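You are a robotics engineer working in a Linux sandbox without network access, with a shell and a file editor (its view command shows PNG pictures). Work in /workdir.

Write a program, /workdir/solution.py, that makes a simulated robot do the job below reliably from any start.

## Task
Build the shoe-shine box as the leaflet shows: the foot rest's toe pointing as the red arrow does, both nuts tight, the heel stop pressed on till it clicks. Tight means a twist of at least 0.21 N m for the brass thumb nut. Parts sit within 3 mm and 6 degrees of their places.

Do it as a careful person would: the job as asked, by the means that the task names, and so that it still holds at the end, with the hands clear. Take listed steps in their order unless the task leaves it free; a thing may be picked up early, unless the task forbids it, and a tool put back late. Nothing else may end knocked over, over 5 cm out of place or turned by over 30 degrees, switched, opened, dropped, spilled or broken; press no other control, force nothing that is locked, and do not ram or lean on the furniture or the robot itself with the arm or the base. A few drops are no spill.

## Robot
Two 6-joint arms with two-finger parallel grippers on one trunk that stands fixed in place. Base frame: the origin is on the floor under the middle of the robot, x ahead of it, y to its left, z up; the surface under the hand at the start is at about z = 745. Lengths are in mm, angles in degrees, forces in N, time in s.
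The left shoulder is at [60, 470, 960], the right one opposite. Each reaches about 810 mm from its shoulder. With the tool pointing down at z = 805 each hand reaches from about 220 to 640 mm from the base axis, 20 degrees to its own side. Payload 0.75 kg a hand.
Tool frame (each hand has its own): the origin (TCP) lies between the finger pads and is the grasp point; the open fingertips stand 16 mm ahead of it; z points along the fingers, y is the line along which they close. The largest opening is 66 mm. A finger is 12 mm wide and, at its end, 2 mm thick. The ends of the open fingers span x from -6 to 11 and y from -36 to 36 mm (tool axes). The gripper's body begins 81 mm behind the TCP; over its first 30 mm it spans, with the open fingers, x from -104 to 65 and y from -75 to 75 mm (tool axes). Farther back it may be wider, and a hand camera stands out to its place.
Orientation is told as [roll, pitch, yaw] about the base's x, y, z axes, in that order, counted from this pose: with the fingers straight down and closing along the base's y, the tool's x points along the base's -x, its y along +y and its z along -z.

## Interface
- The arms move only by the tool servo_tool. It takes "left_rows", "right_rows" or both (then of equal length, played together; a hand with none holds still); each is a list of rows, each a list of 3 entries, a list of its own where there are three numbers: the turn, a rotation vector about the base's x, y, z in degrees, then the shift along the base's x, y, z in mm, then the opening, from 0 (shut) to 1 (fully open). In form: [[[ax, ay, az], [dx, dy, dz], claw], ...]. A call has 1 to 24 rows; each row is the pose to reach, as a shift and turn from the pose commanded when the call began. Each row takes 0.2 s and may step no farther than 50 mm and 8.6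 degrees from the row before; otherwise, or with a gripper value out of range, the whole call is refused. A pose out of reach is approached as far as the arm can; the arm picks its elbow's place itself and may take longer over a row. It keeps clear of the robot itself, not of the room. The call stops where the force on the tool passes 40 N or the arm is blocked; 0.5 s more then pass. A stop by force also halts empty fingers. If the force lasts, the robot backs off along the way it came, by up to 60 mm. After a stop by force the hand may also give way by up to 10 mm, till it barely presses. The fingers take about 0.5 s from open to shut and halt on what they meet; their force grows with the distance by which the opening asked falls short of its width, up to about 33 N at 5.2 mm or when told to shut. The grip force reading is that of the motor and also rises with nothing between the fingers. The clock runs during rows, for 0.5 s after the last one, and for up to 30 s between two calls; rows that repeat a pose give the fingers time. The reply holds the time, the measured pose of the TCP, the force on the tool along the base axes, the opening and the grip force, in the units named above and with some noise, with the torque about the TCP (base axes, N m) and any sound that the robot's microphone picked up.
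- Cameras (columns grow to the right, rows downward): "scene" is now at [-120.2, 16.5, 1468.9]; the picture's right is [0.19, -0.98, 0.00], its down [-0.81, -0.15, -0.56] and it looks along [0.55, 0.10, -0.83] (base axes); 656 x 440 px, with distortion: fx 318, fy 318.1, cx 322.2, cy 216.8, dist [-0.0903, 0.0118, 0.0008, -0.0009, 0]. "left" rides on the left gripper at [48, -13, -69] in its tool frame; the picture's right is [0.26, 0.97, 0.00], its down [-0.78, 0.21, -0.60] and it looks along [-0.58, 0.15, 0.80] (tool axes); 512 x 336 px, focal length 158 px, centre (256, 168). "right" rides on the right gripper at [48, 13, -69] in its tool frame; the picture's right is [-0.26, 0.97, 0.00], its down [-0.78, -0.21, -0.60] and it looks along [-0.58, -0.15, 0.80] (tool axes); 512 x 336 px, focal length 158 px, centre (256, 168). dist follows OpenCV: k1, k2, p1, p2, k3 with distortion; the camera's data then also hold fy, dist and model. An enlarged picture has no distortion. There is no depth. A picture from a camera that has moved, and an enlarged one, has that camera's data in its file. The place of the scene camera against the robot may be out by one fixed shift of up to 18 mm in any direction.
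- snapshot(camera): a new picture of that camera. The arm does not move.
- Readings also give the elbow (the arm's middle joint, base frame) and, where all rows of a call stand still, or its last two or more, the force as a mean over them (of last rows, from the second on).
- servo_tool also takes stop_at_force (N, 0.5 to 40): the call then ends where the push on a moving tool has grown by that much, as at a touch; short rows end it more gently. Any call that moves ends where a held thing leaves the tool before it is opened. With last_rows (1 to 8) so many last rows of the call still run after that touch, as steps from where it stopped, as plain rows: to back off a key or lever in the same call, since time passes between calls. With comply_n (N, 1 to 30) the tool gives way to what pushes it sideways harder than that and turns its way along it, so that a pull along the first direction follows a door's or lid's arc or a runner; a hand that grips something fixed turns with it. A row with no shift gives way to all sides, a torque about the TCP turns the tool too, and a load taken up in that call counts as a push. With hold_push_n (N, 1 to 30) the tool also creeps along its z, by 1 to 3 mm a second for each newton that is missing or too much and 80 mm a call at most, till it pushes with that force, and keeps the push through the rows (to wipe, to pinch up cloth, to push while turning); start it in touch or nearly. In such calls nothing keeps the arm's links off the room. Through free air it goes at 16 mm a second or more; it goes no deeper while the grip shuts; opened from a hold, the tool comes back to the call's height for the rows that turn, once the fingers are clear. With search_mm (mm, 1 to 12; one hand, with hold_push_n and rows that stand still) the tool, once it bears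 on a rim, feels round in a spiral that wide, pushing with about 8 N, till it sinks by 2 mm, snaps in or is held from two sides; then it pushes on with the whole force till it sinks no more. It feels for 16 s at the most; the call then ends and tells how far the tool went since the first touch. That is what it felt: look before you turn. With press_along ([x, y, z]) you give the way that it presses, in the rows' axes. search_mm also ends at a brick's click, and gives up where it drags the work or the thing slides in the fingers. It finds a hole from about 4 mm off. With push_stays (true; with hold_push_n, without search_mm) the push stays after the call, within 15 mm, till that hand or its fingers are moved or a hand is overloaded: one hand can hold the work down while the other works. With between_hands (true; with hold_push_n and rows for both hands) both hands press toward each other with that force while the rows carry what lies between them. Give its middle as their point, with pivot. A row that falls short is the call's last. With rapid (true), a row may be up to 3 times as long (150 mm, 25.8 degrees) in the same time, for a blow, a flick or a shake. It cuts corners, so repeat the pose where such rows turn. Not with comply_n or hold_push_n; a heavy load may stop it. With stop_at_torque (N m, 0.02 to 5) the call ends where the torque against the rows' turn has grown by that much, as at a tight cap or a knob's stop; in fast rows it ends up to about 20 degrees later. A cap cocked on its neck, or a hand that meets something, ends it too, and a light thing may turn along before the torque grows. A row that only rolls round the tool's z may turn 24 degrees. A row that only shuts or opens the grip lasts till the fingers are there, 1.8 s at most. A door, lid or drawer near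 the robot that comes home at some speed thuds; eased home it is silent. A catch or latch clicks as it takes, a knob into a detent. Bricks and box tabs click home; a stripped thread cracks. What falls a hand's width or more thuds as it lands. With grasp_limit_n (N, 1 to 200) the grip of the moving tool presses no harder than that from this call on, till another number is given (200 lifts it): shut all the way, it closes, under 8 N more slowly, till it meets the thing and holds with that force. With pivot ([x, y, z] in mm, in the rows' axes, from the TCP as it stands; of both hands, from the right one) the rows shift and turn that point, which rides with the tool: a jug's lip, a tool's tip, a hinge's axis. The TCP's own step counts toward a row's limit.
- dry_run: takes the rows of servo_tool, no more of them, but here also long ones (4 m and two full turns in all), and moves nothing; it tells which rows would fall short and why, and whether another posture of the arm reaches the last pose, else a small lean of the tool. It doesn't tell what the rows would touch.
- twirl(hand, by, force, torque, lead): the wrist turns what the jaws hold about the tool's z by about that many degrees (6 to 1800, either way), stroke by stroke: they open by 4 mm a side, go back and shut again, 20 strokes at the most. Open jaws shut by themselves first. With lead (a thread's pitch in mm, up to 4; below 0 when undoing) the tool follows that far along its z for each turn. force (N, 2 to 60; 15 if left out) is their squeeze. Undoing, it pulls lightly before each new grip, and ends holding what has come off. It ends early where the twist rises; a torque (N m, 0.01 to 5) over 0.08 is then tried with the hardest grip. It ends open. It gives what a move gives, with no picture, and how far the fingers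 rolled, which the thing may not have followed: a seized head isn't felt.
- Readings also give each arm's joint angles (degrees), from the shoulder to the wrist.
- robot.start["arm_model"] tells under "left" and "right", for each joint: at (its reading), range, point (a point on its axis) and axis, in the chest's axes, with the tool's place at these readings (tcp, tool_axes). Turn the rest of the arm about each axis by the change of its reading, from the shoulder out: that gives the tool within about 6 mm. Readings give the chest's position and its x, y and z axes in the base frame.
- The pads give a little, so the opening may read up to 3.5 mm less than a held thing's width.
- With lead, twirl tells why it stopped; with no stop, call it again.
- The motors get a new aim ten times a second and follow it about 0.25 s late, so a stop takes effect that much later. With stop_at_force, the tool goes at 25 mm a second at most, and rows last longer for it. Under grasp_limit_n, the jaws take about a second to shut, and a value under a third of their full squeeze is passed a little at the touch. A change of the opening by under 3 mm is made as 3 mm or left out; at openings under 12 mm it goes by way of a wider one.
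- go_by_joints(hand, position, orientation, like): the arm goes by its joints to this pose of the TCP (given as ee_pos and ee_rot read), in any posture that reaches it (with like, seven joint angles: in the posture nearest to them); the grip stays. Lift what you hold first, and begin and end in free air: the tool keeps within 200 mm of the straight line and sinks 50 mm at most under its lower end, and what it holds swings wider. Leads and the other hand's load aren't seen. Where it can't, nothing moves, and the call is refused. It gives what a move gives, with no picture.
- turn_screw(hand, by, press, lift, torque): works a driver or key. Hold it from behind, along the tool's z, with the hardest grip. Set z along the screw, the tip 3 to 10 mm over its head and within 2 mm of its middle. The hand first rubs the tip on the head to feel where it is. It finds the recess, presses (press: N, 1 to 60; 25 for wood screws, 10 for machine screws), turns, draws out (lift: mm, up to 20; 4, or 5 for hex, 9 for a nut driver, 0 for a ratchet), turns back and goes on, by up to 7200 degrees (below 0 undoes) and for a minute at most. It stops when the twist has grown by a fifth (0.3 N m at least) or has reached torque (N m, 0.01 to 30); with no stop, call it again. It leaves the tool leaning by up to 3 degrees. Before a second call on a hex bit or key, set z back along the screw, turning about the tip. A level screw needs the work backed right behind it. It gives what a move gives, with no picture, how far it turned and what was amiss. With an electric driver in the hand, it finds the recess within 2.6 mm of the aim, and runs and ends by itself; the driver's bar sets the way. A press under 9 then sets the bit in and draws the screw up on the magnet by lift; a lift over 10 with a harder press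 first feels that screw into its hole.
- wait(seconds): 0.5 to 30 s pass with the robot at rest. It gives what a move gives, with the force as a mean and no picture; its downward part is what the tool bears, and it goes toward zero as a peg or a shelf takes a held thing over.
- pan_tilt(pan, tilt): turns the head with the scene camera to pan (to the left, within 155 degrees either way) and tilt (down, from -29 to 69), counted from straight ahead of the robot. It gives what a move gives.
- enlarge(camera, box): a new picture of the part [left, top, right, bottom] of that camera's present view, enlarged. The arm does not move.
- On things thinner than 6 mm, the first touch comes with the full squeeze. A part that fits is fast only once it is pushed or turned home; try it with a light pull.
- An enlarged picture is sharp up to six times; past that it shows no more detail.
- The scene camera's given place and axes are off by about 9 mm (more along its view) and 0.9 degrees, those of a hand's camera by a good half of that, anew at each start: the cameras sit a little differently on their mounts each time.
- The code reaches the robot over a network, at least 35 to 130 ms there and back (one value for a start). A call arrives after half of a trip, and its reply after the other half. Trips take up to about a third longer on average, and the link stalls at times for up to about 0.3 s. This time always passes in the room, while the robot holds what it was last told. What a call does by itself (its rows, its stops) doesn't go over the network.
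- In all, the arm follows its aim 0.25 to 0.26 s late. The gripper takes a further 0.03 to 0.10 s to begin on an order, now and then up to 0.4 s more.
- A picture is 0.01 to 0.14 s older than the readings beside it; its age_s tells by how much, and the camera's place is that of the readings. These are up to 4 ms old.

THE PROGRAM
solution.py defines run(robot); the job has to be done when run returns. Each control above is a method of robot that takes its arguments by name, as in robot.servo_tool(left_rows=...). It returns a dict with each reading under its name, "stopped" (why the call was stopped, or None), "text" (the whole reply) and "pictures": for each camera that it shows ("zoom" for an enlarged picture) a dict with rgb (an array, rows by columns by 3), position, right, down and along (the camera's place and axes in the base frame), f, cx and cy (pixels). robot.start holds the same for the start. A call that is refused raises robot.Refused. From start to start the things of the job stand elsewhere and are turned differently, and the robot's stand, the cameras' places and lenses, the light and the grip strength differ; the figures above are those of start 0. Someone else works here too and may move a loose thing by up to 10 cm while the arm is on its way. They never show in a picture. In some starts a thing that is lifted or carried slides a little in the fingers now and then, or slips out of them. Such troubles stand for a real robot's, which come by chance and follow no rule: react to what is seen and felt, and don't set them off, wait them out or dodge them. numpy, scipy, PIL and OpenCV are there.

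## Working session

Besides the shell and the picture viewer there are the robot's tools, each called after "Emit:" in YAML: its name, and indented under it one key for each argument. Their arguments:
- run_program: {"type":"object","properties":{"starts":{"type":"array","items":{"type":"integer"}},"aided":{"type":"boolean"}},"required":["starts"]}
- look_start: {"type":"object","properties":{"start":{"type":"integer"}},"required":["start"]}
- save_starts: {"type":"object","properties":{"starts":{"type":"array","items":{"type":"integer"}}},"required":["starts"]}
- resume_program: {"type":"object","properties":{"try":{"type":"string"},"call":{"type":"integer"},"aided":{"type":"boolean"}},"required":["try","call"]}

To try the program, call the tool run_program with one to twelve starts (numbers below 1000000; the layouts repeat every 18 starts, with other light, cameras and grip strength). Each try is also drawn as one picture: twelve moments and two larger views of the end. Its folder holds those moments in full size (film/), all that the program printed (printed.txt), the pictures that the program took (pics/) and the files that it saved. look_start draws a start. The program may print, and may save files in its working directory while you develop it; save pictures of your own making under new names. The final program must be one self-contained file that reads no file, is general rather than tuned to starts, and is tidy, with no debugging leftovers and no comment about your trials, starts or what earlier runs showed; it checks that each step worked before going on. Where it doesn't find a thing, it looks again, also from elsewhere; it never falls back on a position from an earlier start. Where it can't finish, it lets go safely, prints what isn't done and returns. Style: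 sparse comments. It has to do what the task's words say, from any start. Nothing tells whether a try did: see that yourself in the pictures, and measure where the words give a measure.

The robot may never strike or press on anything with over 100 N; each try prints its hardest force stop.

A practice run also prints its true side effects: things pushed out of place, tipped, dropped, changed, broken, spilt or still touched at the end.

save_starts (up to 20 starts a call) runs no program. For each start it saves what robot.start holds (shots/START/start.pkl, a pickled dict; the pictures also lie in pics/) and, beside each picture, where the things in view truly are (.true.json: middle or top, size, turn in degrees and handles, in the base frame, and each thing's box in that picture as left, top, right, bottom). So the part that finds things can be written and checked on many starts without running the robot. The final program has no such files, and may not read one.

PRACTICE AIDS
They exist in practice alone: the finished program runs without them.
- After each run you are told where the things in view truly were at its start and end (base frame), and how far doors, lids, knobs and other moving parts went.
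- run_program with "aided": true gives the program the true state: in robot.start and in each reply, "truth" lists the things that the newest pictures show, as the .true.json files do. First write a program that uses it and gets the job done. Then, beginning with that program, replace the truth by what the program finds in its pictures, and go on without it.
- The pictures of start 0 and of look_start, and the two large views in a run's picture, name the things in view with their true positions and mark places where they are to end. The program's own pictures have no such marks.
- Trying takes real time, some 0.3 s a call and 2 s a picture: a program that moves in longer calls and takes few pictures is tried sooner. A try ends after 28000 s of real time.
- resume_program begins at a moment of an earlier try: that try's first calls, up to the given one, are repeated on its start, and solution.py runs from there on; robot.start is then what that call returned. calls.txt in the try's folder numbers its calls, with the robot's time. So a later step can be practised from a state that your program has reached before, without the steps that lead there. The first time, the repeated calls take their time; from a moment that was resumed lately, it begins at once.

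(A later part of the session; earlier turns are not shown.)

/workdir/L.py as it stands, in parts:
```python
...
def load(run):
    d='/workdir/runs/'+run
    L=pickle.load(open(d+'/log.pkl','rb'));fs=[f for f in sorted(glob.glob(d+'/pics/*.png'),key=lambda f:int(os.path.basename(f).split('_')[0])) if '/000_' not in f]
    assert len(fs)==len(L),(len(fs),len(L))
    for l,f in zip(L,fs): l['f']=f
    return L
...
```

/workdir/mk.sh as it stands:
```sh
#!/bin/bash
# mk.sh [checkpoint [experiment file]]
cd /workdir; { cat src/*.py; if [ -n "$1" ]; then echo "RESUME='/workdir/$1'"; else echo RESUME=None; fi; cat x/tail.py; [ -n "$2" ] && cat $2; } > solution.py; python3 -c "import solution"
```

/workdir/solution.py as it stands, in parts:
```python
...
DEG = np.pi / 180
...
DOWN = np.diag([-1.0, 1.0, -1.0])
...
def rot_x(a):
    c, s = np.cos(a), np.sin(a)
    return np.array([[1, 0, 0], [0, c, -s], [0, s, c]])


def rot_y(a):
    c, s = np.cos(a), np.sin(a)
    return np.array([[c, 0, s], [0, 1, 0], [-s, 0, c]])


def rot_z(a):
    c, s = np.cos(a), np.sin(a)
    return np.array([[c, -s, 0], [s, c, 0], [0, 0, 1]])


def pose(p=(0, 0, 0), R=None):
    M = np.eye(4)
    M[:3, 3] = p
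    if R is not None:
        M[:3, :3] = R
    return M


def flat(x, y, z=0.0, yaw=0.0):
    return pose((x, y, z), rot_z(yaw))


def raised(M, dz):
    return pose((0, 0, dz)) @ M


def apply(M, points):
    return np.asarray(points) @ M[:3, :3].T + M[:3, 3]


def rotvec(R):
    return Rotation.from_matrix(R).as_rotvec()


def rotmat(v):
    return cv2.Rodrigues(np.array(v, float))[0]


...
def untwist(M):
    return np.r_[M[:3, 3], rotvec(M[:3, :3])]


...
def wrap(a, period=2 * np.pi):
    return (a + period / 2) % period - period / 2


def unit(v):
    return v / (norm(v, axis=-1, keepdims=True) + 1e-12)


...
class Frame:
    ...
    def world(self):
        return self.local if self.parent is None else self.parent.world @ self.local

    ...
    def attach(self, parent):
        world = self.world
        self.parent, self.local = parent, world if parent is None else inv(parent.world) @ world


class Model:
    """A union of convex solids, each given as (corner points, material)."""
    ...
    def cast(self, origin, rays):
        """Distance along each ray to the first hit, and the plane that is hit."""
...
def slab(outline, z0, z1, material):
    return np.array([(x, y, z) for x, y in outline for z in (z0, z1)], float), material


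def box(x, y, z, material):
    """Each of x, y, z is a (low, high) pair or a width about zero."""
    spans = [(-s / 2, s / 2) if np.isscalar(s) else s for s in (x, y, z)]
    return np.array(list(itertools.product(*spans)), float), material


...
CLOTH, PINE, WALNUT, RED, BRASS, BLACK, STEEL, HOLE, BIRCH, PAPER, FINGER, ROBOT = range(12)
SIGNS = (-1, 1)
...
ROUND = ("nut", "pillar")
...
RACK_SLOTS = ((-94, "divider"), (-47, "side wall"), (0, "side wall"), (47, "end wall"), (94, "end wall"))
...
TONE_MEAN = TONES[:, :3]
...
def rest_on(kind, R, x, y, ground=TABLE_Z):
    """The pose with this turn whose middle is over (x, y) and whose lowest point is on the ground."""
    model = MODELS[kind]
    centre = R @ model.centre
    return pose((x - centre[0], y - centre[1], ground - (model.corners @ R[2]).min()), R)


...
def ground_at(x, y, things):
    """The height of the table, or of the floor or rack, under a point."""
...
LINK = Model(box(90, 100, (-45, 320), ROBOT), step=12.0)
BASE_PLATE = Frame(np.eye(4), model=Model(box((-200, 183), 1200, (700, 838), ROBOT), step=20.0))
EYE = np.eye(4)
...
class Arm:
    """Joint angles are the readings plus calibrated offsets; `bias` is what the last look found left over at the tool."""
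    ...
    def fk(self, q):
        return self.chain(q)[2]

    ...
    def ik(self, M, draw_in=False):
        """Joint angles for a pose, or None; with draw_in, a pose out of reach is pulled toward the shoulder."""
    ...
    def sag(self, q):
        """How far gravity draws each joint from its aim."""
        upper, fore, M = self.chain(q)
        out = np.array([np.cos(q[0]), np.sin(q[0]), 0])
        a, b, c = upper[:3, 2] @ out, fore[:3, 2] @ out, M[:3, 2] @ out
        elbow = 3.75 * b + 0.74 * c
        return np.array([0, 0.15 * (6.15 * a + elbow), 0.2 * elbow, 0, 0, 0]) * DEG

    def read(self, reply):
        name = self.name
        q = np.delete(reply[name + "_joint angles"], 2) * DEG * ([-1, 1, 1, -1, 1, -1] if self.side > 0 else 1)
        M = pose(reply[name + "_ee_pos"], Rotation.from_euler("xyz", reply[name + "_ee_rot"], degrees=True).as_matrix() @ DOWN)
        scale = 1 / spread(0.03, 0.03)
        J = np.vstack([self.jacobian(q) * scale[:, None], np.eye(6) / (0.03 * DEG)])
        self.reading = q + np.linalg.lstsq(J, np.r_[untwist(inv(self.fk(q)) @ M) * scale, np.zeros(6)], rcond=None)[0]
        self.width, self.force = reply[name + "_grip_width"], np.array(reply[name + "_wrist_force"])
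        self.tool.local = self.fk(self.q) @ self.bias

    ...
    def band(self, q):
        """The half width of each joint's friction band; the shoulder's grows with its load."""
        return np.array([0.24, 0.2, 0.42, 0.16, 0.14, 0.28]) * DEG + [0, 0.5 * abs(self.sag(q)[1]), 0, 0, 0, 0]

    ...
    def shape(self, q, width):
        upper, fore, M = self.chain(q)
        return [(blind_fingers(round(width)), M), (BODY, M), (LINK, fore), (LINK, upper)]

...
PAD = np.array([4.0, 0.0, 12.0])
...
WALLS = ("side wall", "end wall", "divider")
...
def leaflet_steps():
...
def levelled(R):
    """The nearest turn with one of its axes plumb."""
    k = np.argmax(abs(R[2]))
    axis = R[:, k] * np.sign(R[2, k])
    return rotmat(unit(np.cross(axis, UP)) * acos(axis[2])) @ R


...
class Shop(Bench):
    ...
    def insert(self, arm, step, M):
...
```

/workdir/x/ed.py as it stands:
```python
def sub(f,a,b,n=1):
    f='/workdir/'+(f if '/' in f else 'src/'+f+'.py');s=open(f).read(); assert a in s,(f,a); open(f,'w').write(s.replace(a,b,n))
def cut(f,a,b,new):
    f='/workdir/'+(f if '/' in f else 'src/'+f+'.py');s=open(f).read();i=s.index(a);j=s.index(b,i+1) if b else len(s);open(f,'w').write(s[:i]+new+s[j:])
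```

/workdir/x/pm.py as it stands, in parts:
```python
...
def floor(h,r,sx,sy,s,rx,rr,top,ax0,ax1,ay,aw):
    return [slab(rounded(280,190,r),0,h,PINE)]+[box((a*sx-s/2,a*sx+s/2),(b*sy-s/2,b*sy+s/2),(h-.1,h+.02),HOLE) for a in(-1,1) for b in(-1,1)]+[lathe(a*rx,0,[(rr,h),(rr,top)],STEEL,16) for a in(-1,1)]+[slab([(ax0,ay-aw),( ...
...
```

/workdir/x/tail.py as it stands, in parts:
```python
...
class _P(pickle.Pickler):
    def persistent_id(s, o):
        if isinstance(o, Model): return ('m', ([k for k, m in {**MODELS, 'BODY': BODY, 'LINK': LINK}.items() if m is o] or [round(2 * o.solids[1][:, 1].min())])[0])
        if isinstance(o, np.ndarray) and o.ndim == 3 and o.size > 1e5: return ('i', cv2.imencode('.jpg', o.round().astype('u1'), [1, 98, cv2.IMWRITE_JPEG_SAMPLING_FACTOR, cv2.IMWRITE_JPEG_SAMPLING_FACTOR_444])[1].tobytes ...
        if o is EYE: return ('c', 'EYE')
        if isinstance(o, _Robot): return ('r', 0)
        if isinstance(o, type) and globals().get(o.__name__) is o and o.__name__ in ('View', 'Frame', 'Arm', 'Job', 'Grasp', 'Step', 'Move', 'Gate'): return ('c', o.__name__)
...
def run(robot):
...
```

```bash
cd /workdir; export OMP_NUM_THREADS=1 OPENBLAS_NUM_THREADS=1; python3 - <<'E'
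exec(open('/workdir/x/ed.py').read())
sub('x/tail.py',"'LINK': LINK}","'LINK': LINK, 'PLATE': BASE_PLATE.model}",5)
E
cat > x/mock.py <<'E'
"""mock.py layout [slip:N:height] [move:N] : kinematic stand-in, only to smoke-test the program's logic"""
import sys,os,pickle,time,shutil;sys.path.insert(0,'/workdir')
import solution as S
from solution import *
print=S._print if hasattr(S,'_print') else print
W=pickle.load(open('/workdir/x/worlds.pkl','rb'))
def rgb_of(m,n):
    h0,h1,b=TONE_MEAN[m]+[-.25,-.1,0];b+=.45*(abs(n[2])-.7)+.16*n[0]+.09*n[1];g=b-(h0+h1)/3;return np.clip(np.exp([g+h0,g,g+h1])-6,0,255)
def render(C,f,cx,cy,w,h,solids):
    im=np.zeros((h*2,w*2,3),'u1');im[:]=(60,55,50);Z=np.zeros((h*2,w*2),'f4');f,cx,cy=2*f,2*cx-.5,2*cy-.5;Ci=inv(C)
    for model,M in solids:
        P=Ci@M;c=apply(P,model.centre)
        if c[2]+model.radius<5 or model.radius<400 and c[2]>model.radius and (abs(f*c[0]/c[2]+cx-w)-w>2*f*model.radius/(c[2]-model.radius)): continue
        if not hasattr(model,'polys'):
            model.polys=[]
            for pl,k in zip(model.planes,model.owner):
                p=model.solids[k];p=p[abs(p@pl[:3]+pl[3])<.03]
                if len(p)>2: d=p-p.mean(0);u=unit(d[0]);model.polys.append((p[np.argsort(np.arctan2(d@np.cross(pl[:3],u),d@u))],pl[:3],model.material[k]))
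        for p,n,m in model.polys:
            p=apply(P,p);nc=P[:3,:3]@n;d=nc@p[0]
            if d>=0 or p[:,2].max()<8: continue
            if p[:,2].min()<8:
                o=[]
                for a,b in zip(p,np.roll(p,-1,0)):
                    if a[2]>=8:o.append(a)
                    if (a[2]-8)*(b[2]-8)<0:o.append(a+(b-a)*(8-a[2])/(b[2]-a[2]))
                p=np.array(o)
            uv=f*p[:,:2]/p[:,2:]+[cx,cy];lo=np.maximum(np.floor(uv.min(0)),0).astype(int);hi=np.minimum(np.ceil(uv.max(0))+1,[2*w,2*h]).astype(int)
            if (hi<=lo).any(): continue
            k=np.zeros((hi-lo)[::-1],'u1');cv2.fillPoly(k,[np.clip((uv-lo)*16,-2**27,2**27).round().astype('i4')],1,8,4)
            z=((nc[0]*(np.arange(lo[0],hi[0])-cx)/f/d).astype('f4')[None]+((nc[1]*(np.arange(lo[1],hi[1])-cy)/f+nc[2])/d).astype('f4')[:,None])
            R=np.s_[lo[1]:hi[1],lo[0]:hi[0]];k=(k>0)&(z>Z[R]);Z[R][k]=z[k];im[R][k]=rgb_of(RED if m==STEEL and len(p)==3 else m,M[:3,:3]@n)
    return cv2.resize(im,(w,h),interpolation=cv2.INTER_AREA)
class Mock:
    class Refused(Exception): pass
    def __init__(s,k,opts):
        s.T=[Frame(M,kind=kk) for kk,M in W[k][0]];s.rack,s.floor=[[t for t in s.T if t.kind==kk][0] for kk in('rack','floor')];s.T+=[Frame(flat(x,0,6,np.pi/2),s.rack,kind=kk) for x,kk in RACK_SLOTS]
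        s.table=Model(slab(W[k][1],700,745,CLOTH),step=50);s.arms={n:Arm(n) for n in('left','right')};s.t=0;s.opts=opts;s.picks=0;s.steps=[x for g in leaflet_steps() for x in g];s.n=0
        for a in s.arms.values(): a.reading=a.ik(pose((350,170*a.side,1030),DOWN));a.cmd=a.fk(a.reading);a.width=66;a.tool.local=a.cmd;a.rod=None
        s.head=pose((-120,0,1469),rot_y(48*DEG)@np.array([[0,0,1],[-1,0,0],[0,-1,0.]]));s.start=s.reply()
    def reply(s,stopped=None,**k):
        r=dict(time=s.t,stopped=stopped,text=k.pop('text',''),pictures=k)
        for n,a in s.arms.items():
            M=a.fk(a.reading);r.update({n+'_joint angles':np.insert(a.reading/DEG*([-1,1,1,-1,1,-1] if a.side>0 else 1),2,0),n+'_ee_pos':M[:3,3],n+'_ee_rot':Rotation.from_matrix(M[:3,:3]@DOWN).as_euler('xyz',degrees=True),n+'_grip_width':a.width,n+'_wrist_force':[0,0,0],n+'_wrist_torque':[0,0,0]})
        return r
    def seat(s,t):
        for st in s.steps:
            if st.kind==t.kind:
                for M in st.poses:
                    d=untwist(inv(s.floor.world@M)@t.world)
                    if norm(d[:2])<5 and norm(d[3:5])<.2 and (abs(wrap(d[5],np.pi/2 if t.kind=='post' else 7))<.15 or t.kind in ROUND): return M@flat(0,0,0,round(d[5]/np.pi*2)*np.pi/2),d[2]
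    def drop(s,a):
        t=a.held;a.held=None;st=s.seat(t);t.attach(None)
        if st: t.parent,t.local=s.floor,st[0];return
        if t.kind in WALLS:
            L=inv(s.rack.world)@t.world
            if abs(L[1,3])<30 and L[2,3]<60: t.parent,t.local=s.rack,flat(round(L[0,3]/47)*47,L[1,3],6,np.pi/2);return
            t.local=t.local@pose(R=rot_x(np.pi/2))
        if t.kind=='post' and t.world[2,3]>790: t.local=t.local@pose(R=rot_x(np.pi/2))
        c=apply(t.world,t.model.centre);t.local=rest_on(t.kind,levelled(t.world[:3,:3]),*c[:2],ground_at(*c[:2],s.T))
    def fingers(s,a,w):
        if w>a.width+.1:
            if a.held: s.drop(a)
            a.rod=None;a.width=w
        elif not a.held and a.rod is None and w<a.width-.1:
            M=a.tool.world;best=(w,None)
            for t in s.T:
                P=inv(t.world)@M
                for pad in([4,0,12],[1,0,8],[7,0,14]):
                    d=[t.model.cast(apply(P,np.array(pad)+[0,e*(a.width/2+1.5),0]),-e*P[None,:3,1])[0][0] for e in SIGNS]
                    if max(d)<a.width+3 and a.width+3-sum(d)-1>best[0]: best=(a.width+3-sum(d)-1,t)
            a.width,t=best
            if t is s.floor: a.rod=inv(t.world)@M
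            elif t: t.attach(a.tool);a.held=t;s.picks+=1;a.z0=t.world[2,3];a.rest=t.world
    def go(s,a,M):
        q=a.ik(M,True)
        if q is None: print('mock: out of reach');return
        q=q+a.sag(q);b=a.band(q);a.reading=np.clip(a.reading,q-b,q+b);a.tool.local=a.fk(a.reading);t=a.held
        if t:
            st=s.seat(t);low=st[1] if st else apply(t.world,t.model.corners)[:,2].min()-745
            if low<0: a.reading=a.ik(raised(a.tool.local,-low),True);a.tool.local=a.fk(a.reading)
    def servo_tool(s,left_rows=None,right_rows=None,**k):
        rows={n:r for n,r in(('left',left_rows),('right',right_rows)) if r};A={n:s.arms[n].cmd for n in rows};n_=len(next(iter(rows.values())));assert 0<n_<25 and all(len(r)==n_ for r in rows.values());s.t+=.5
        for i in range(n_):
            s.t+=.2
            for n,r in rows.items():
                a=s.arms[n];v,d,c=r[i];M=pose(A[n][:3,3]+d,rotmat(np.array(v)*DEG)@A[n][:3,:3]);assert norm(M[:3,3]-a.cmd[:3,3])<50 and norm(rotvec(M[:3,:3]@a.cmd[:3,:3].T))<8.6*DEG and 0<=c<=1
                a.cmd=M;s.go(a,M);s.fingers(a,66*c)
                for o in list(s.opts):
                    if o[0]=='slip' and a.held and s.picks==int(o[1]) and a.held.world[2,3]-a.z0>float(o[2]):
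                        s.opts.remove(o);print('mock: slip',a.held.kind);s.drop(a);a.width=0
                        for x in rows: s.arms[x].cmd=s.arms[x].tool.world
                        return s.reply('stopped in row %d (%s hand): the held thing left the tool; the commanded pose is now the measured one'%(i,n))
                    if o[0]=='move' and not a.held and s.picks==int(o[1]) and a.width>15:
                        for t in s.T:
                            if t.parent is None and t.kind not in('rack','leaflet') and o in s.opts and (t.kind=='floor')==(len(o)>4) and norm(t.world[:3,3]-M[:3,3])<(250 if len(o)>4 else 150): s.opts.remove(o);t.local=flat(float(o[2]),float(o[3]))@t.local;print('mock: moved',t.kind)
            L,R=s.arms.values()
            if L.rod is not None and R.rod is not None:
                p=[apply(a.tool.world,PAD) for a in(L,R)];q=[apply(a.rod,PAD) for a in(L,R)];yaw=np.arctan2(*(p[0]-p[1])[1::-1])-np.arctan2(*(q[0]-q[1])[1::-1]);c=(p[0]+p[1])/2-rot_z(yaw)@(q[0]+q[1])/2;s.floor.local=flat(*c[:2],745,yaw)
        return s.reply()
    def go_by_joints(s,hand,position,orientation,like):
        a=s.arms[hand];a.cmd=pose(position,Rotation.from_euler('xyz',orientation,degrees=True).as_matrix()@DOWN);s.go(a,a.cmd);return s.reply()
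    def twirl(s,hand,by,force=15,torque=None,lead=0):
        a=s.arms[hand];s.fingers(a,0);s.go(a,raised(a.cmd,-12));s.fingers(a,a.width+8);a.cmd=a.tool.world;return s.reply(text=os.environ.get('TWIRL','twirl'))
    def wait(s,seconds): return s.reply()
    def pan_tilt(s,pan,tilt): return s.reply()
    def snapshot(s,camera): C=s.head;return s.reply(scene=dict(rgb=np.zeros((440,656,3),'u1'),position=C[:3,3],right=C[:3,0],down=C[:3,1],along=C[:3,2],f=318,cx=328,cy=220,dist=[0]*5))
    def enlarge(s,camera,box):
        C,f,w,h=(s.head,318,656,440) if camera=='scene' else (s.arms[camera].tool.world@s.arms[camera].mount,157.8,512,336)
        assert 0<=box[0]<box[2]<=w and 0<=box[1]<box[3]<=h
        z=min(w/(box[2]-box[0]),h/(box[3]-box[1]));cx,cy=(w/2-box[0])*z,(h/2-box[1])*z
        solids=[(s.table,EYE),(BASE_PLATE.model,EYE)]+[(t.model,t.world) for t in s.T]+[x for n,a in s.arms.items() for x in a.shape(a.reading,a.width)[:1 if n==camera else 4]]
        return s.reply(zoom=dict(rgb=render(C,f*z,cx,cy,w,h,solids),f=f*z,cx=cx,cy=cy))
k=int(sys.argv[1]);d='/tmp/mock%d'%k;shutil.rmtree(d,True);os.makedirs(d);os.chdir(d);S.DUMP=False;m=Mock(k,[o.split(':') for o in sys.argv[2:]]);t0=time.time();S.run(m)
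print('mock',k,'in box:',sum(t.parent is m.floor for t in m.T),'%.0fs'%(time.time()-t0))
E
./mk.sh; (timeout 550 python3 x/mock.py 0 > /tmp/a.txt 2>&1 & timeout 550 python3 x/mock.py 14 slip:3:15 move:4:40:-50 > /tmp/b.txt 2>&1; wait); cat /tmp/a.txt /tmp/b.txt | cut -c1-200; tail -n 12 /tmp/mock0/log.txt | cut -c1-200
```

```text
twirl
twirl
twirl
twirl
placed 18 of 18
mock 0 in box: 18 178s
mock: slip post
Setback: the left arm was stopped: stopped in row 3 (left hand): the held thing left the tool; the commanded pose is now the measured one
mock: moved post
Setback: a post can't be taken
Setback: a post can't be taken
Setback: a post can't be taken
Setback: a post can't be taken
Setback: a post can't be taken
Setback: a post can't be taken
placed 3 of 18
mock 14 in box: 3 43s
 662      mv miss [0.01 0.01 2.95] [ 0. -0.  0.] F [0 0 0] w 16.800352178071627
 665    fit#386 side:0.88/57 brid:0.79/65 foot:0.85/310 rail:0.84/196 post:0.74/86 | T[0.5 -0.6 0.4 -0.1 0.1 -0.0]
 665    fit#387 floo:0.88/47 divi:0.98/67 brid:0.87/304 foot:0.92/287 rail:0.92/114 pill:0.94/37 nut:0.96/120 | T[0.5 -0.3 -0.5 -0.0 -0.0 0.0]
 665    fit#388 floo:0.80/54 divi:0.95/132 side:0.95/98 side:0.88/57 brid:0.87/555 foot:0.89/864 rail:0.84/491 post:0.71/85 post:0.72/60 pill:0.94/37 nut:0.95/190 heel:0.80/233 | T[0.1 0.2 0.2 -0.0 0.
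 665      off [-0.0 -0.0 0.0 -0.1 0.1 -0.0]
 665    let_go R floor(301.9 -109.7 745.0 y90.0 t0.0) t669 c175
 668    verify R heel stop(301.8 -186.7 922.0 y89.9 t0.2) heel stop (-77.0 0.0 177.0 y0.0 t0.0) t672 c175
 671     fit#389 side:0.88/57 brid:0.79/65 foot:0.85/309 rail:0.84/196 post:0.74/86 | T[0.5 -0.6 0.4 -0.1 0.1 -0.0]
 671     fit#390 floo:0.88/47 divi:0.98/67 brid:0.87/304 foot:0.92/294 rail:0.92/152 pill:0.94/37 nut:0.96/120 | T[0.4 -0.2 -0.5 -0.0 -0.0 0.0]
 671     fit#391 floo:0.69/71 divi:0.92/153 side:0.96/143 side:0.83/67 brid:0.85/511 foot:0.89/934 rail:0.85/579 post:0.74/98 post:0.75/54 pill:0.94/37 nut:0.93/192 heel:0.83/380 | T[0.3 0.0 0.2 -0.1 
 671       PLACED heel stop [0.0 0.0 0.1 -0.1 0.4 0.2] 0.83
 671  END t672 c178
```

```bash
cd /workdir && ls && wc -l src/*.py x/tail.py && cat mk.sh && ls runs | tail -20
```

```text
L.py
m.py
mk.sh
pics
runs
shots
solution.py
src
start0
t1.py
t10.py
t11.py
t12.py
t13.py
t14.py
t15.py
t16.py
t17.py
t18.py
t19.py
t2.py
t20.py
t21.py
t22.py
t23.py
t24.py
t25.py
t26.py
t27.py
t28.py
t29.py
t3.py
t4.py
t5.py
t6.py
t7.py
t8.py
t9.py
v
x
   198 src/a_geom.py
    70 src/b_parts.py
   206 src/c_vision.py
   210 src/d_find.py
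   304 src/e_arm.py
   269 src/f_plan.py
   244 src/g_sight.py
   310 src/h_work.py
   116 src/i_job.py
   142 x/tail.py
  2069 total
#!/bin/bash
# mk.sh [checkpoint [experiment file]]
cd /workdir; { cat src/*.py; if [ -n "$1" ]; then echo "RESUME='/workdir/$1'"; else echo RESUME=None; fi; cat x/tail.py; [ -n "$2" ] && cat $2; } > solution.py; python3 -c "import solution"
007_start13
007_start14
007_start15
007_start16
007_start17
008_start0
008_start1
009_start1
010_start1
011_start0
012_start0
012_start4
013_start0
014_start0
015_start0
015_start2
016_start0
016_start14
016_start2
016_start4
```

```bash
cd /workdir && cat src/a_geom.py src/b_parts.py
```

```text
"""Builds the shoe-shine box. Lengths are in mm, angles in radians."""
import functools
import itertools
from collections import namedtuple

import cv2
import numpy as np
from numpy.linalg import inv, norm
from scipy.linalg import block_diag
from scipy.optimize import least_squares
from scipy.spatial import ConvexHull, cKDTree
from scipy.spatial.transform import Rotation

cv2.setNumThreads(1)
DEG = np.pi / 180
TABLE_Z = 745.0
UP = np.array([0.0, 0.0, 1.0])
DOWN = np.diag([-1.0, 1.0, -1.0])


# ---------------------------------------------------------------- geometry

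def rot_x(a):
    c, s = np.cos(a), np.sin(a)
    return np.array([[1, 0, 0], [0, c, -s], [0, s, c]])


def rot_y(a):
    c, s = np.cos(a), np.sin(a)
    return np.array([[c, 0, s], [0, 1, 0], [-s, 0, c]])


def rot_z(a):
    c, s = np.cos(a), np.sin(a)
    return np.array([[c, -s, 0], [s, c, 0], [0, 0, 1]])


def pose(p=(0, 0, 0), R=None):
    M = np.eye(4)
    M[:3, 3] = p
    if R is not None:
        M[:3, :3] = R
    return M


def flat(x, y, z=0.0, yaw=0.0):
    return pose((x, y, z), rot_z(yaw))


def raised(M, dz):
    return pose((0, 0, dz)) @ M


def apply(M, points):
    return np.asarray(points) @ M[:3, :3].T + M[:3, 3]


def rotvec(R):
    return Rotation.from_matrix(R).as_rotvec()


def rotmat(v):
    return cv2.Rodrigues(np.array(v, float))[0]


def twist(v):
    return pose(v[:3], rotmat(v[3:]))


def untwist(M):
    return np.r_[M[:3, 3], rotvec(M[:3, :3])]


def blend(A, B, s):
    return pose(A[:3, 3] + s * (B[:3, 3] - A[:3, 3]), rotmat(s * rotvec(B[:3, :3] @ A[:3, :3].T)) @ A[:3, :3])


def yaw_of(M):
    return np.arctan2(M[1, 0] - M[0, 1], M[0, 0] + M[1, 1])


def acos(c):
    return np.arccos(min(max(c, -1.0), 1.0))


def wrap(a, period=2 * np.pi):
    return (a + period / 2) % period - period / 2


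def unit(v):
    return v / (norm(v, axis=-1, keepdims=True) + 1e-12)


def spread(shift, turn):
    """Six standard deviations from mm and degrees."""
    return np.r_[np.broadcast_to(shift, 3), np.broadcast_to(turn, 3) * DEG]


class Frame:
    def __init__(self, local, parent=None, model=None, kind=None):
        self.local, self.parent, self.kind = local, parent, kind
        self.model = MODELS[kind] if kind else model

    @property
    def world(self):
        return self.local if self.parent is None else self.parent.world @ self.local

    def chain(self):
        return [self] + (self.parent.chain() if self.parent else [])

    def attach(self, parent):
        world = self.world
        self.parent, self.local = parent, world if parent is None else inv(parent.world) @ world


class Model:
    """A union of convex solids, each given as (corner points, material)."""

    def __init__(self, *solids, step=1.0):
        planes, owner, edges, self.faces = [], [], [], []
        for k, (points, _) in enumerate(solids):
            hull = ConvexHull(points)
            _, first, face = np.unique(hull.equations.round(4) + 0.0, axis=0, return_index=True, return_inverse=True)
            face = face.ravel()
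            for i, j in zip(*np.nonzero(face[:, None] < face[hull.neighbors])):
                a, b = points[np.delete(hull.simplices[i], j)]
                n = int(np.ceil(norm(b - a) / step))
                sides = hull.equations[[i, hull.neighbors[i, j]], :3].ravel()
                edges.append(np.c_[a + np.outer(np.arange(n) + 0.5, (b - a) / n), np.tile(np.r_[(b - a) / n, sides], (n, 1))])
            planes.append(hull.equations[first])
            owner += [k] * len(first)
        self.planes, self.owner = np.vstack(planes), np.array(owner)
        self.first = np.searchsorted(self.owner, np.arange(len(solids)))
        self.material = np.array([m for _, m in solids])
        self.points, self.steps, self.side_a, self.side_b = np.split(np.vstack(edges), 4, axis=1)
        self.smooth = (self.side_a * self.side_b).sum(1) > np.cos(24 * DEG)
        self.solids = [p for p, _ in solids]
        self.corners = np.vstack(self.solids)
        self.low, self.high = self.corners.min(0), self.corners.max(0)
        self.centre = (self.low + self.high) / 2
        self.radius = norm(self.corners - self.centre, axis=1).max()
        cloud = np.vstack([self.corners, self.points])
        self.cloud = cloud[np.unique((cloud // 5).astype(int), axis=0, return_index=True)[1]]
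        self.body = self.solids[0] if self.radius > 160 else self.corners[ConvexHull(self.corners).vertices]

    def cast(self, origin, rays):
        """Distance along each ray to the first hit, and the plane that is hit."""
        slope = rays @ self.planes[:, :3].T
        slope[slope == 0] = 1e-12
        t = -(self.planes[:, :3] @ origin + self.planes[:, 3]) / slope
        inward = np.where(slope < 0, t, -np.inf)
        enter = np.maximum.reduceat(inward, self.first, axis=1)
        leave = np.minimum.reduceat(np.where(slope > 0, t, np.inf), self.first, axis=1)
        enter[(enter > leave) | (enter < 0)] = np.inf
        solid = enter.argmin(1)
        return enter.min(1), np.where(self.owner == solid[:, None], inward, -np.inf).argmax(1)

    def distance(self, points):
        """A lower bound on the distance of each point; negative inside."""
        d = points @ self.planes[:, :3].T + self.planes[:, 3]
        return np.maximum.reduceat(d, self.first, axis=-1).min(-1)


def gap(a, A, b, B, enough=30.0):
    """Distance between two models at poses A and B, where it is under `enough`."""
    M, least = inv(A) @ B, enough
    if norm(apply(M, b.centre) - a.centre) < a.radius + b.radius + enough:
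        for solid, other in ((a, b), (b, a)):
            p = apply(M, other.cloud)
            p = p[((p > solid.low - enough) & (p < solid.high + enough)).all(1)]
            least = min(least, solid.distance(p).min()) if len(p) else least
            M = inv(M)
    return least


def slab(outline, z0, z1, material):
    return np.array([(x, y, z) for x, y in outline for z in (z0, z1)], float), material


def box(x, y, z, material):
    """Each of x, y, z is a (low, high) pair or a width about zero."""
    spans = [(-s / 2, s / 2) if np.isscalar(s) else s for s in (x, y, z)]
    return np.array(list(itertools.product(*spans)), float), material


def lathe(x, y, profile, material, sides=24):
    a = np.arange(sides) * 2 * np.pi / sides
    return np.vstack([np.c_[x + r * np.cos(a), y + r * np.sin(a), np.full(sides, z)] for r, z in profile]), material


def disc(x, y, diameter, z, material):
    return lathe(x, y, [(diameter / 2, z - 0.1), (diameter / 2, z + 0.02)], material)


def rounded(length, width, radius):
    a = np.linspace(0, np.pi / 2, 6)
    return [(sx * (length / 2 - radius + radius * np.cos(t)), sy * (width / 2 - radius + radius * np.sin(t)))
            for sx in (-1, 1) for sy in (-1, 1) for t in a]


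# ---------------------------------------------------------------- the kit (origin: middle of the underside)

CLOTH, PINE, WALNUT, RED, BRASS, BLACK, STEEL, HOLE, BIRCH, PAPER, FINGER, ROBOT = range(12)
SIGNS = (-1, 1)
CORNERS = ((1, 1), (-1, 1), (-1, -1), (1, -1))
SOLE = [(-94.5, 11), (-93.6, 15), (-91.5, 18.4), (-88.5, 20.4), (-84.5, 21.5), (38, 29.2), (45, 29.1), (52, 28),
        (89.5, 18.2), (94, 16.4), (97.2, 13.1), (99, 9.4), (99.5, 5.4)]


def peg(x, y, diameter, z0, z1):
    r = diameter / 2
    return lathe(x, y, [(r, z0), (r, z1 - 2.2), (r - 1, z1)], PINE)


MODELS = {
    "floor": Model(slab(rounded(280, 190, 8), 0, 18, PINE),
                   slab([(40.7, -94.9), (40.7, -77.5), (60, -86.2)], 17.9, 18.02, STEEL),
                   *[box((112 * a - 8.2, 112 * a + 8.2), (66 * b - 8.2, 66 * b + 8.2), (17.9, 18.02), HOLE) for a, b in CORNERS],
                   *[lathe(112 * a, 0, [(2.9, 18), (2.9, 140), (2, 142)], STEEL, 16) for a in SIGNS]),
    "post": Model(box(15.6, 15.6, (0, 14), WALNUT), box((-14, 3.9), (-14, 3.9), (14, 98), WALNUT),
                  box((-7, 14), (-7, 14), (14, 98), WALNUT), box((11.1, 14), (-14, -7), (14, 98), WALNUT),
                  box((-14, -7), (11.1, 14), (14, 98), WALNUT), peg(0, 0, 8, 98, 110)),
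    "side wall": Model(box(209, 6, (0, 37), RED), box((-104.5, -3.6), 6, (37, 55), RED), box((3.6, 104.5), 6, (37, 55), RED)),
    "end wall": Model(box(117, 6, (0, 83), RED)),
    "divider": Model(box(139.6, 6, (0, 37), PINE), box(163, 6, (37, 55), PINE)),
    "rail": Model(slab(rounded(28, 160, 3.5), 0, 14, WALNUT), disc(0, 0, 6.7, 14, HOLE),
                  *[disc(0, 66 * a, 8.5, 14, HOLE) for a in SIGNS]),
    "bridge": Model(slab(rounded(256, 40, 6.5), 0, 14, PINE), *[disc(112 * a, 0, 6.9, 14, HOLE) for a in SIGNS],
                    *[peg(45 * a, 0, 10, 14, 25) for a in SIGNS]),
    "nut": Model(lathe(0, 0, [(8.7, 0), (8.7, 6.5)], BRASS), lathe(0, 0, [(14.6, 6.5), (14.6, 15.5)], BRASS),
                 disc(0, 0, 6.3, 15.5, HOLE)),
    "pillar": Model(lathe(0, 0, [(14, 0), (14, 11), (11, 16.6)], WALNUT), lathe(0, 0, [(11, 16.6), (14, 22), (14, 34)], WALNUT),
                    peg(0, 0, 10, 34, 45)),
    "foot rest": Model(slab(SOLE + [(x, -y) for x, y in SOLE], 0, 13, PINE), *[disc(45 * a, 0, 10.5, 13, HOLE) for a in SIGNS],
                       *[lathe(-77, 10 * a, [(2.5, 13), (2.5, 22)], STEEL, 16) for a in SIGNS],
                       *[box((x - 3, x + 3), 33.4, (12.9, 13.02), STEEL) for x in (-22.3, -10.3, 1.7, 13.7, 25.7, 61.7, 73.7)]),
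    "heel stop": Model(slab(rounded(17.8, 37.6, 4.5), 0, 16.5, BLACK)),
    "rack": Model(box((-115, 178), 224, (0, 6), BIRCH), box((127, 178), 224, (6, 21), BIRCH),
                  *[box((x + 8 * a - 4.5, x + 8 * a + 4.5), 90, (6, 20), BIRCH) for x in (-94, -47, 0, 47, 94) for a in SIGNS]),
    "leaflet": Model((np.array([(x, y, z) for x, z in ((0, 0), (140, 252), (150, 0)) for y in (-211, 211)], float), PAPER)),
}
KIT = {"bridge": 1, "foot rest": 1, "rail": 2, "post": 4, "pillar": 2, "nut": 2, "heel stop": 1}
HALF_TURNS = [flat(0, 0), flat(0, 0, 0, np.pi)]
QUARTER_TURNS = [flat(0, 0, 0, k * np.pi / 2) for k in range(4)]
ROUND = ("nut", "pillar")
RESTS = {"post": [rot_y(a * DEG) for a in (0, 90, 76, 104)], "pillar": [rot_y(0), rot_y(np.pi / 2)]}
RACK_SLOTS = ((-94, "divider"), (-47, "side wall"), (0, "side wall"), (47, "end wall"), (94, "end wall"))

# Per material: mean tone, its scatter, and how the hues go with each other and with brightness.
TONES = np.array([
    (.01, .00, 4.68, .025, .02, .30, .30, .04, .03), (.36, -.27, 4.89, .03, .045, .36, -.42, -.10, .16),
    (.42, -.17, 3.95, .04, .06, .65, -.77, -.11, .16), (1.06, -.05, 3.79, .10, .045, .30, 1.03, -.08, .12),
    (.24, -.61, 4.81, .05, .21, .51, -.29, -.11, .45), (.12, .08, 3.71, .025, .025, .39, .07, .03, .04),
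    (.25, -.12, 4.80, .08, .14, .45, -.50, .00, .00), (.44, -.39, 3.60, .15, .25, .60, -.50, .00, .00),
    (.29, -.19, 4.50, .025, .035, .38, -.34, -.07, .05), (.15, .03, 5.10, .022, .03, .25, .00, .00, .00),
    (.13, .05, 3.83, .03, .03, .49, .00, .02, .02), (.13, .05, 3.83, .03, .03, .49, .00, .02, .02)])
TONE_MEAN = TONES[:, :3]
TONE_ROOT = np.array([np.array([[1, -a, a * c - b], [0, 1, -c], [0, 0, 1]]) / t[3:6, None] for t in TONES for a, b, c in [t[6:]]])

FINGER_TIP = [(-1.45, 0, 16), (8.75, 0, 16), (-1.45, 1, 16), (8.75, 1, 16),
              (-17.25, 4.2, -30), (17.15, 5.1, -30), (-15.25, 21.8, -30), (17.15, 23.8, -30)]
FINGER_BASE = [(x, y, z) for x, z in ((-17, -28), (17.5, -28), (-29, -58), (26, -42), (26, -58)) for y in (5, 27)]


def fingers(width, material):
    solids = [(FINGER_TIP, material), (FINGER_BASE, ROBOT)]
    return Model(*[((np.array(p) + [0, width / 2, 0]) * [1, s, 1], m) for p, m in solids for s in SIGNS],
                 step=1.0 if material == FINGER else 4.0)
```

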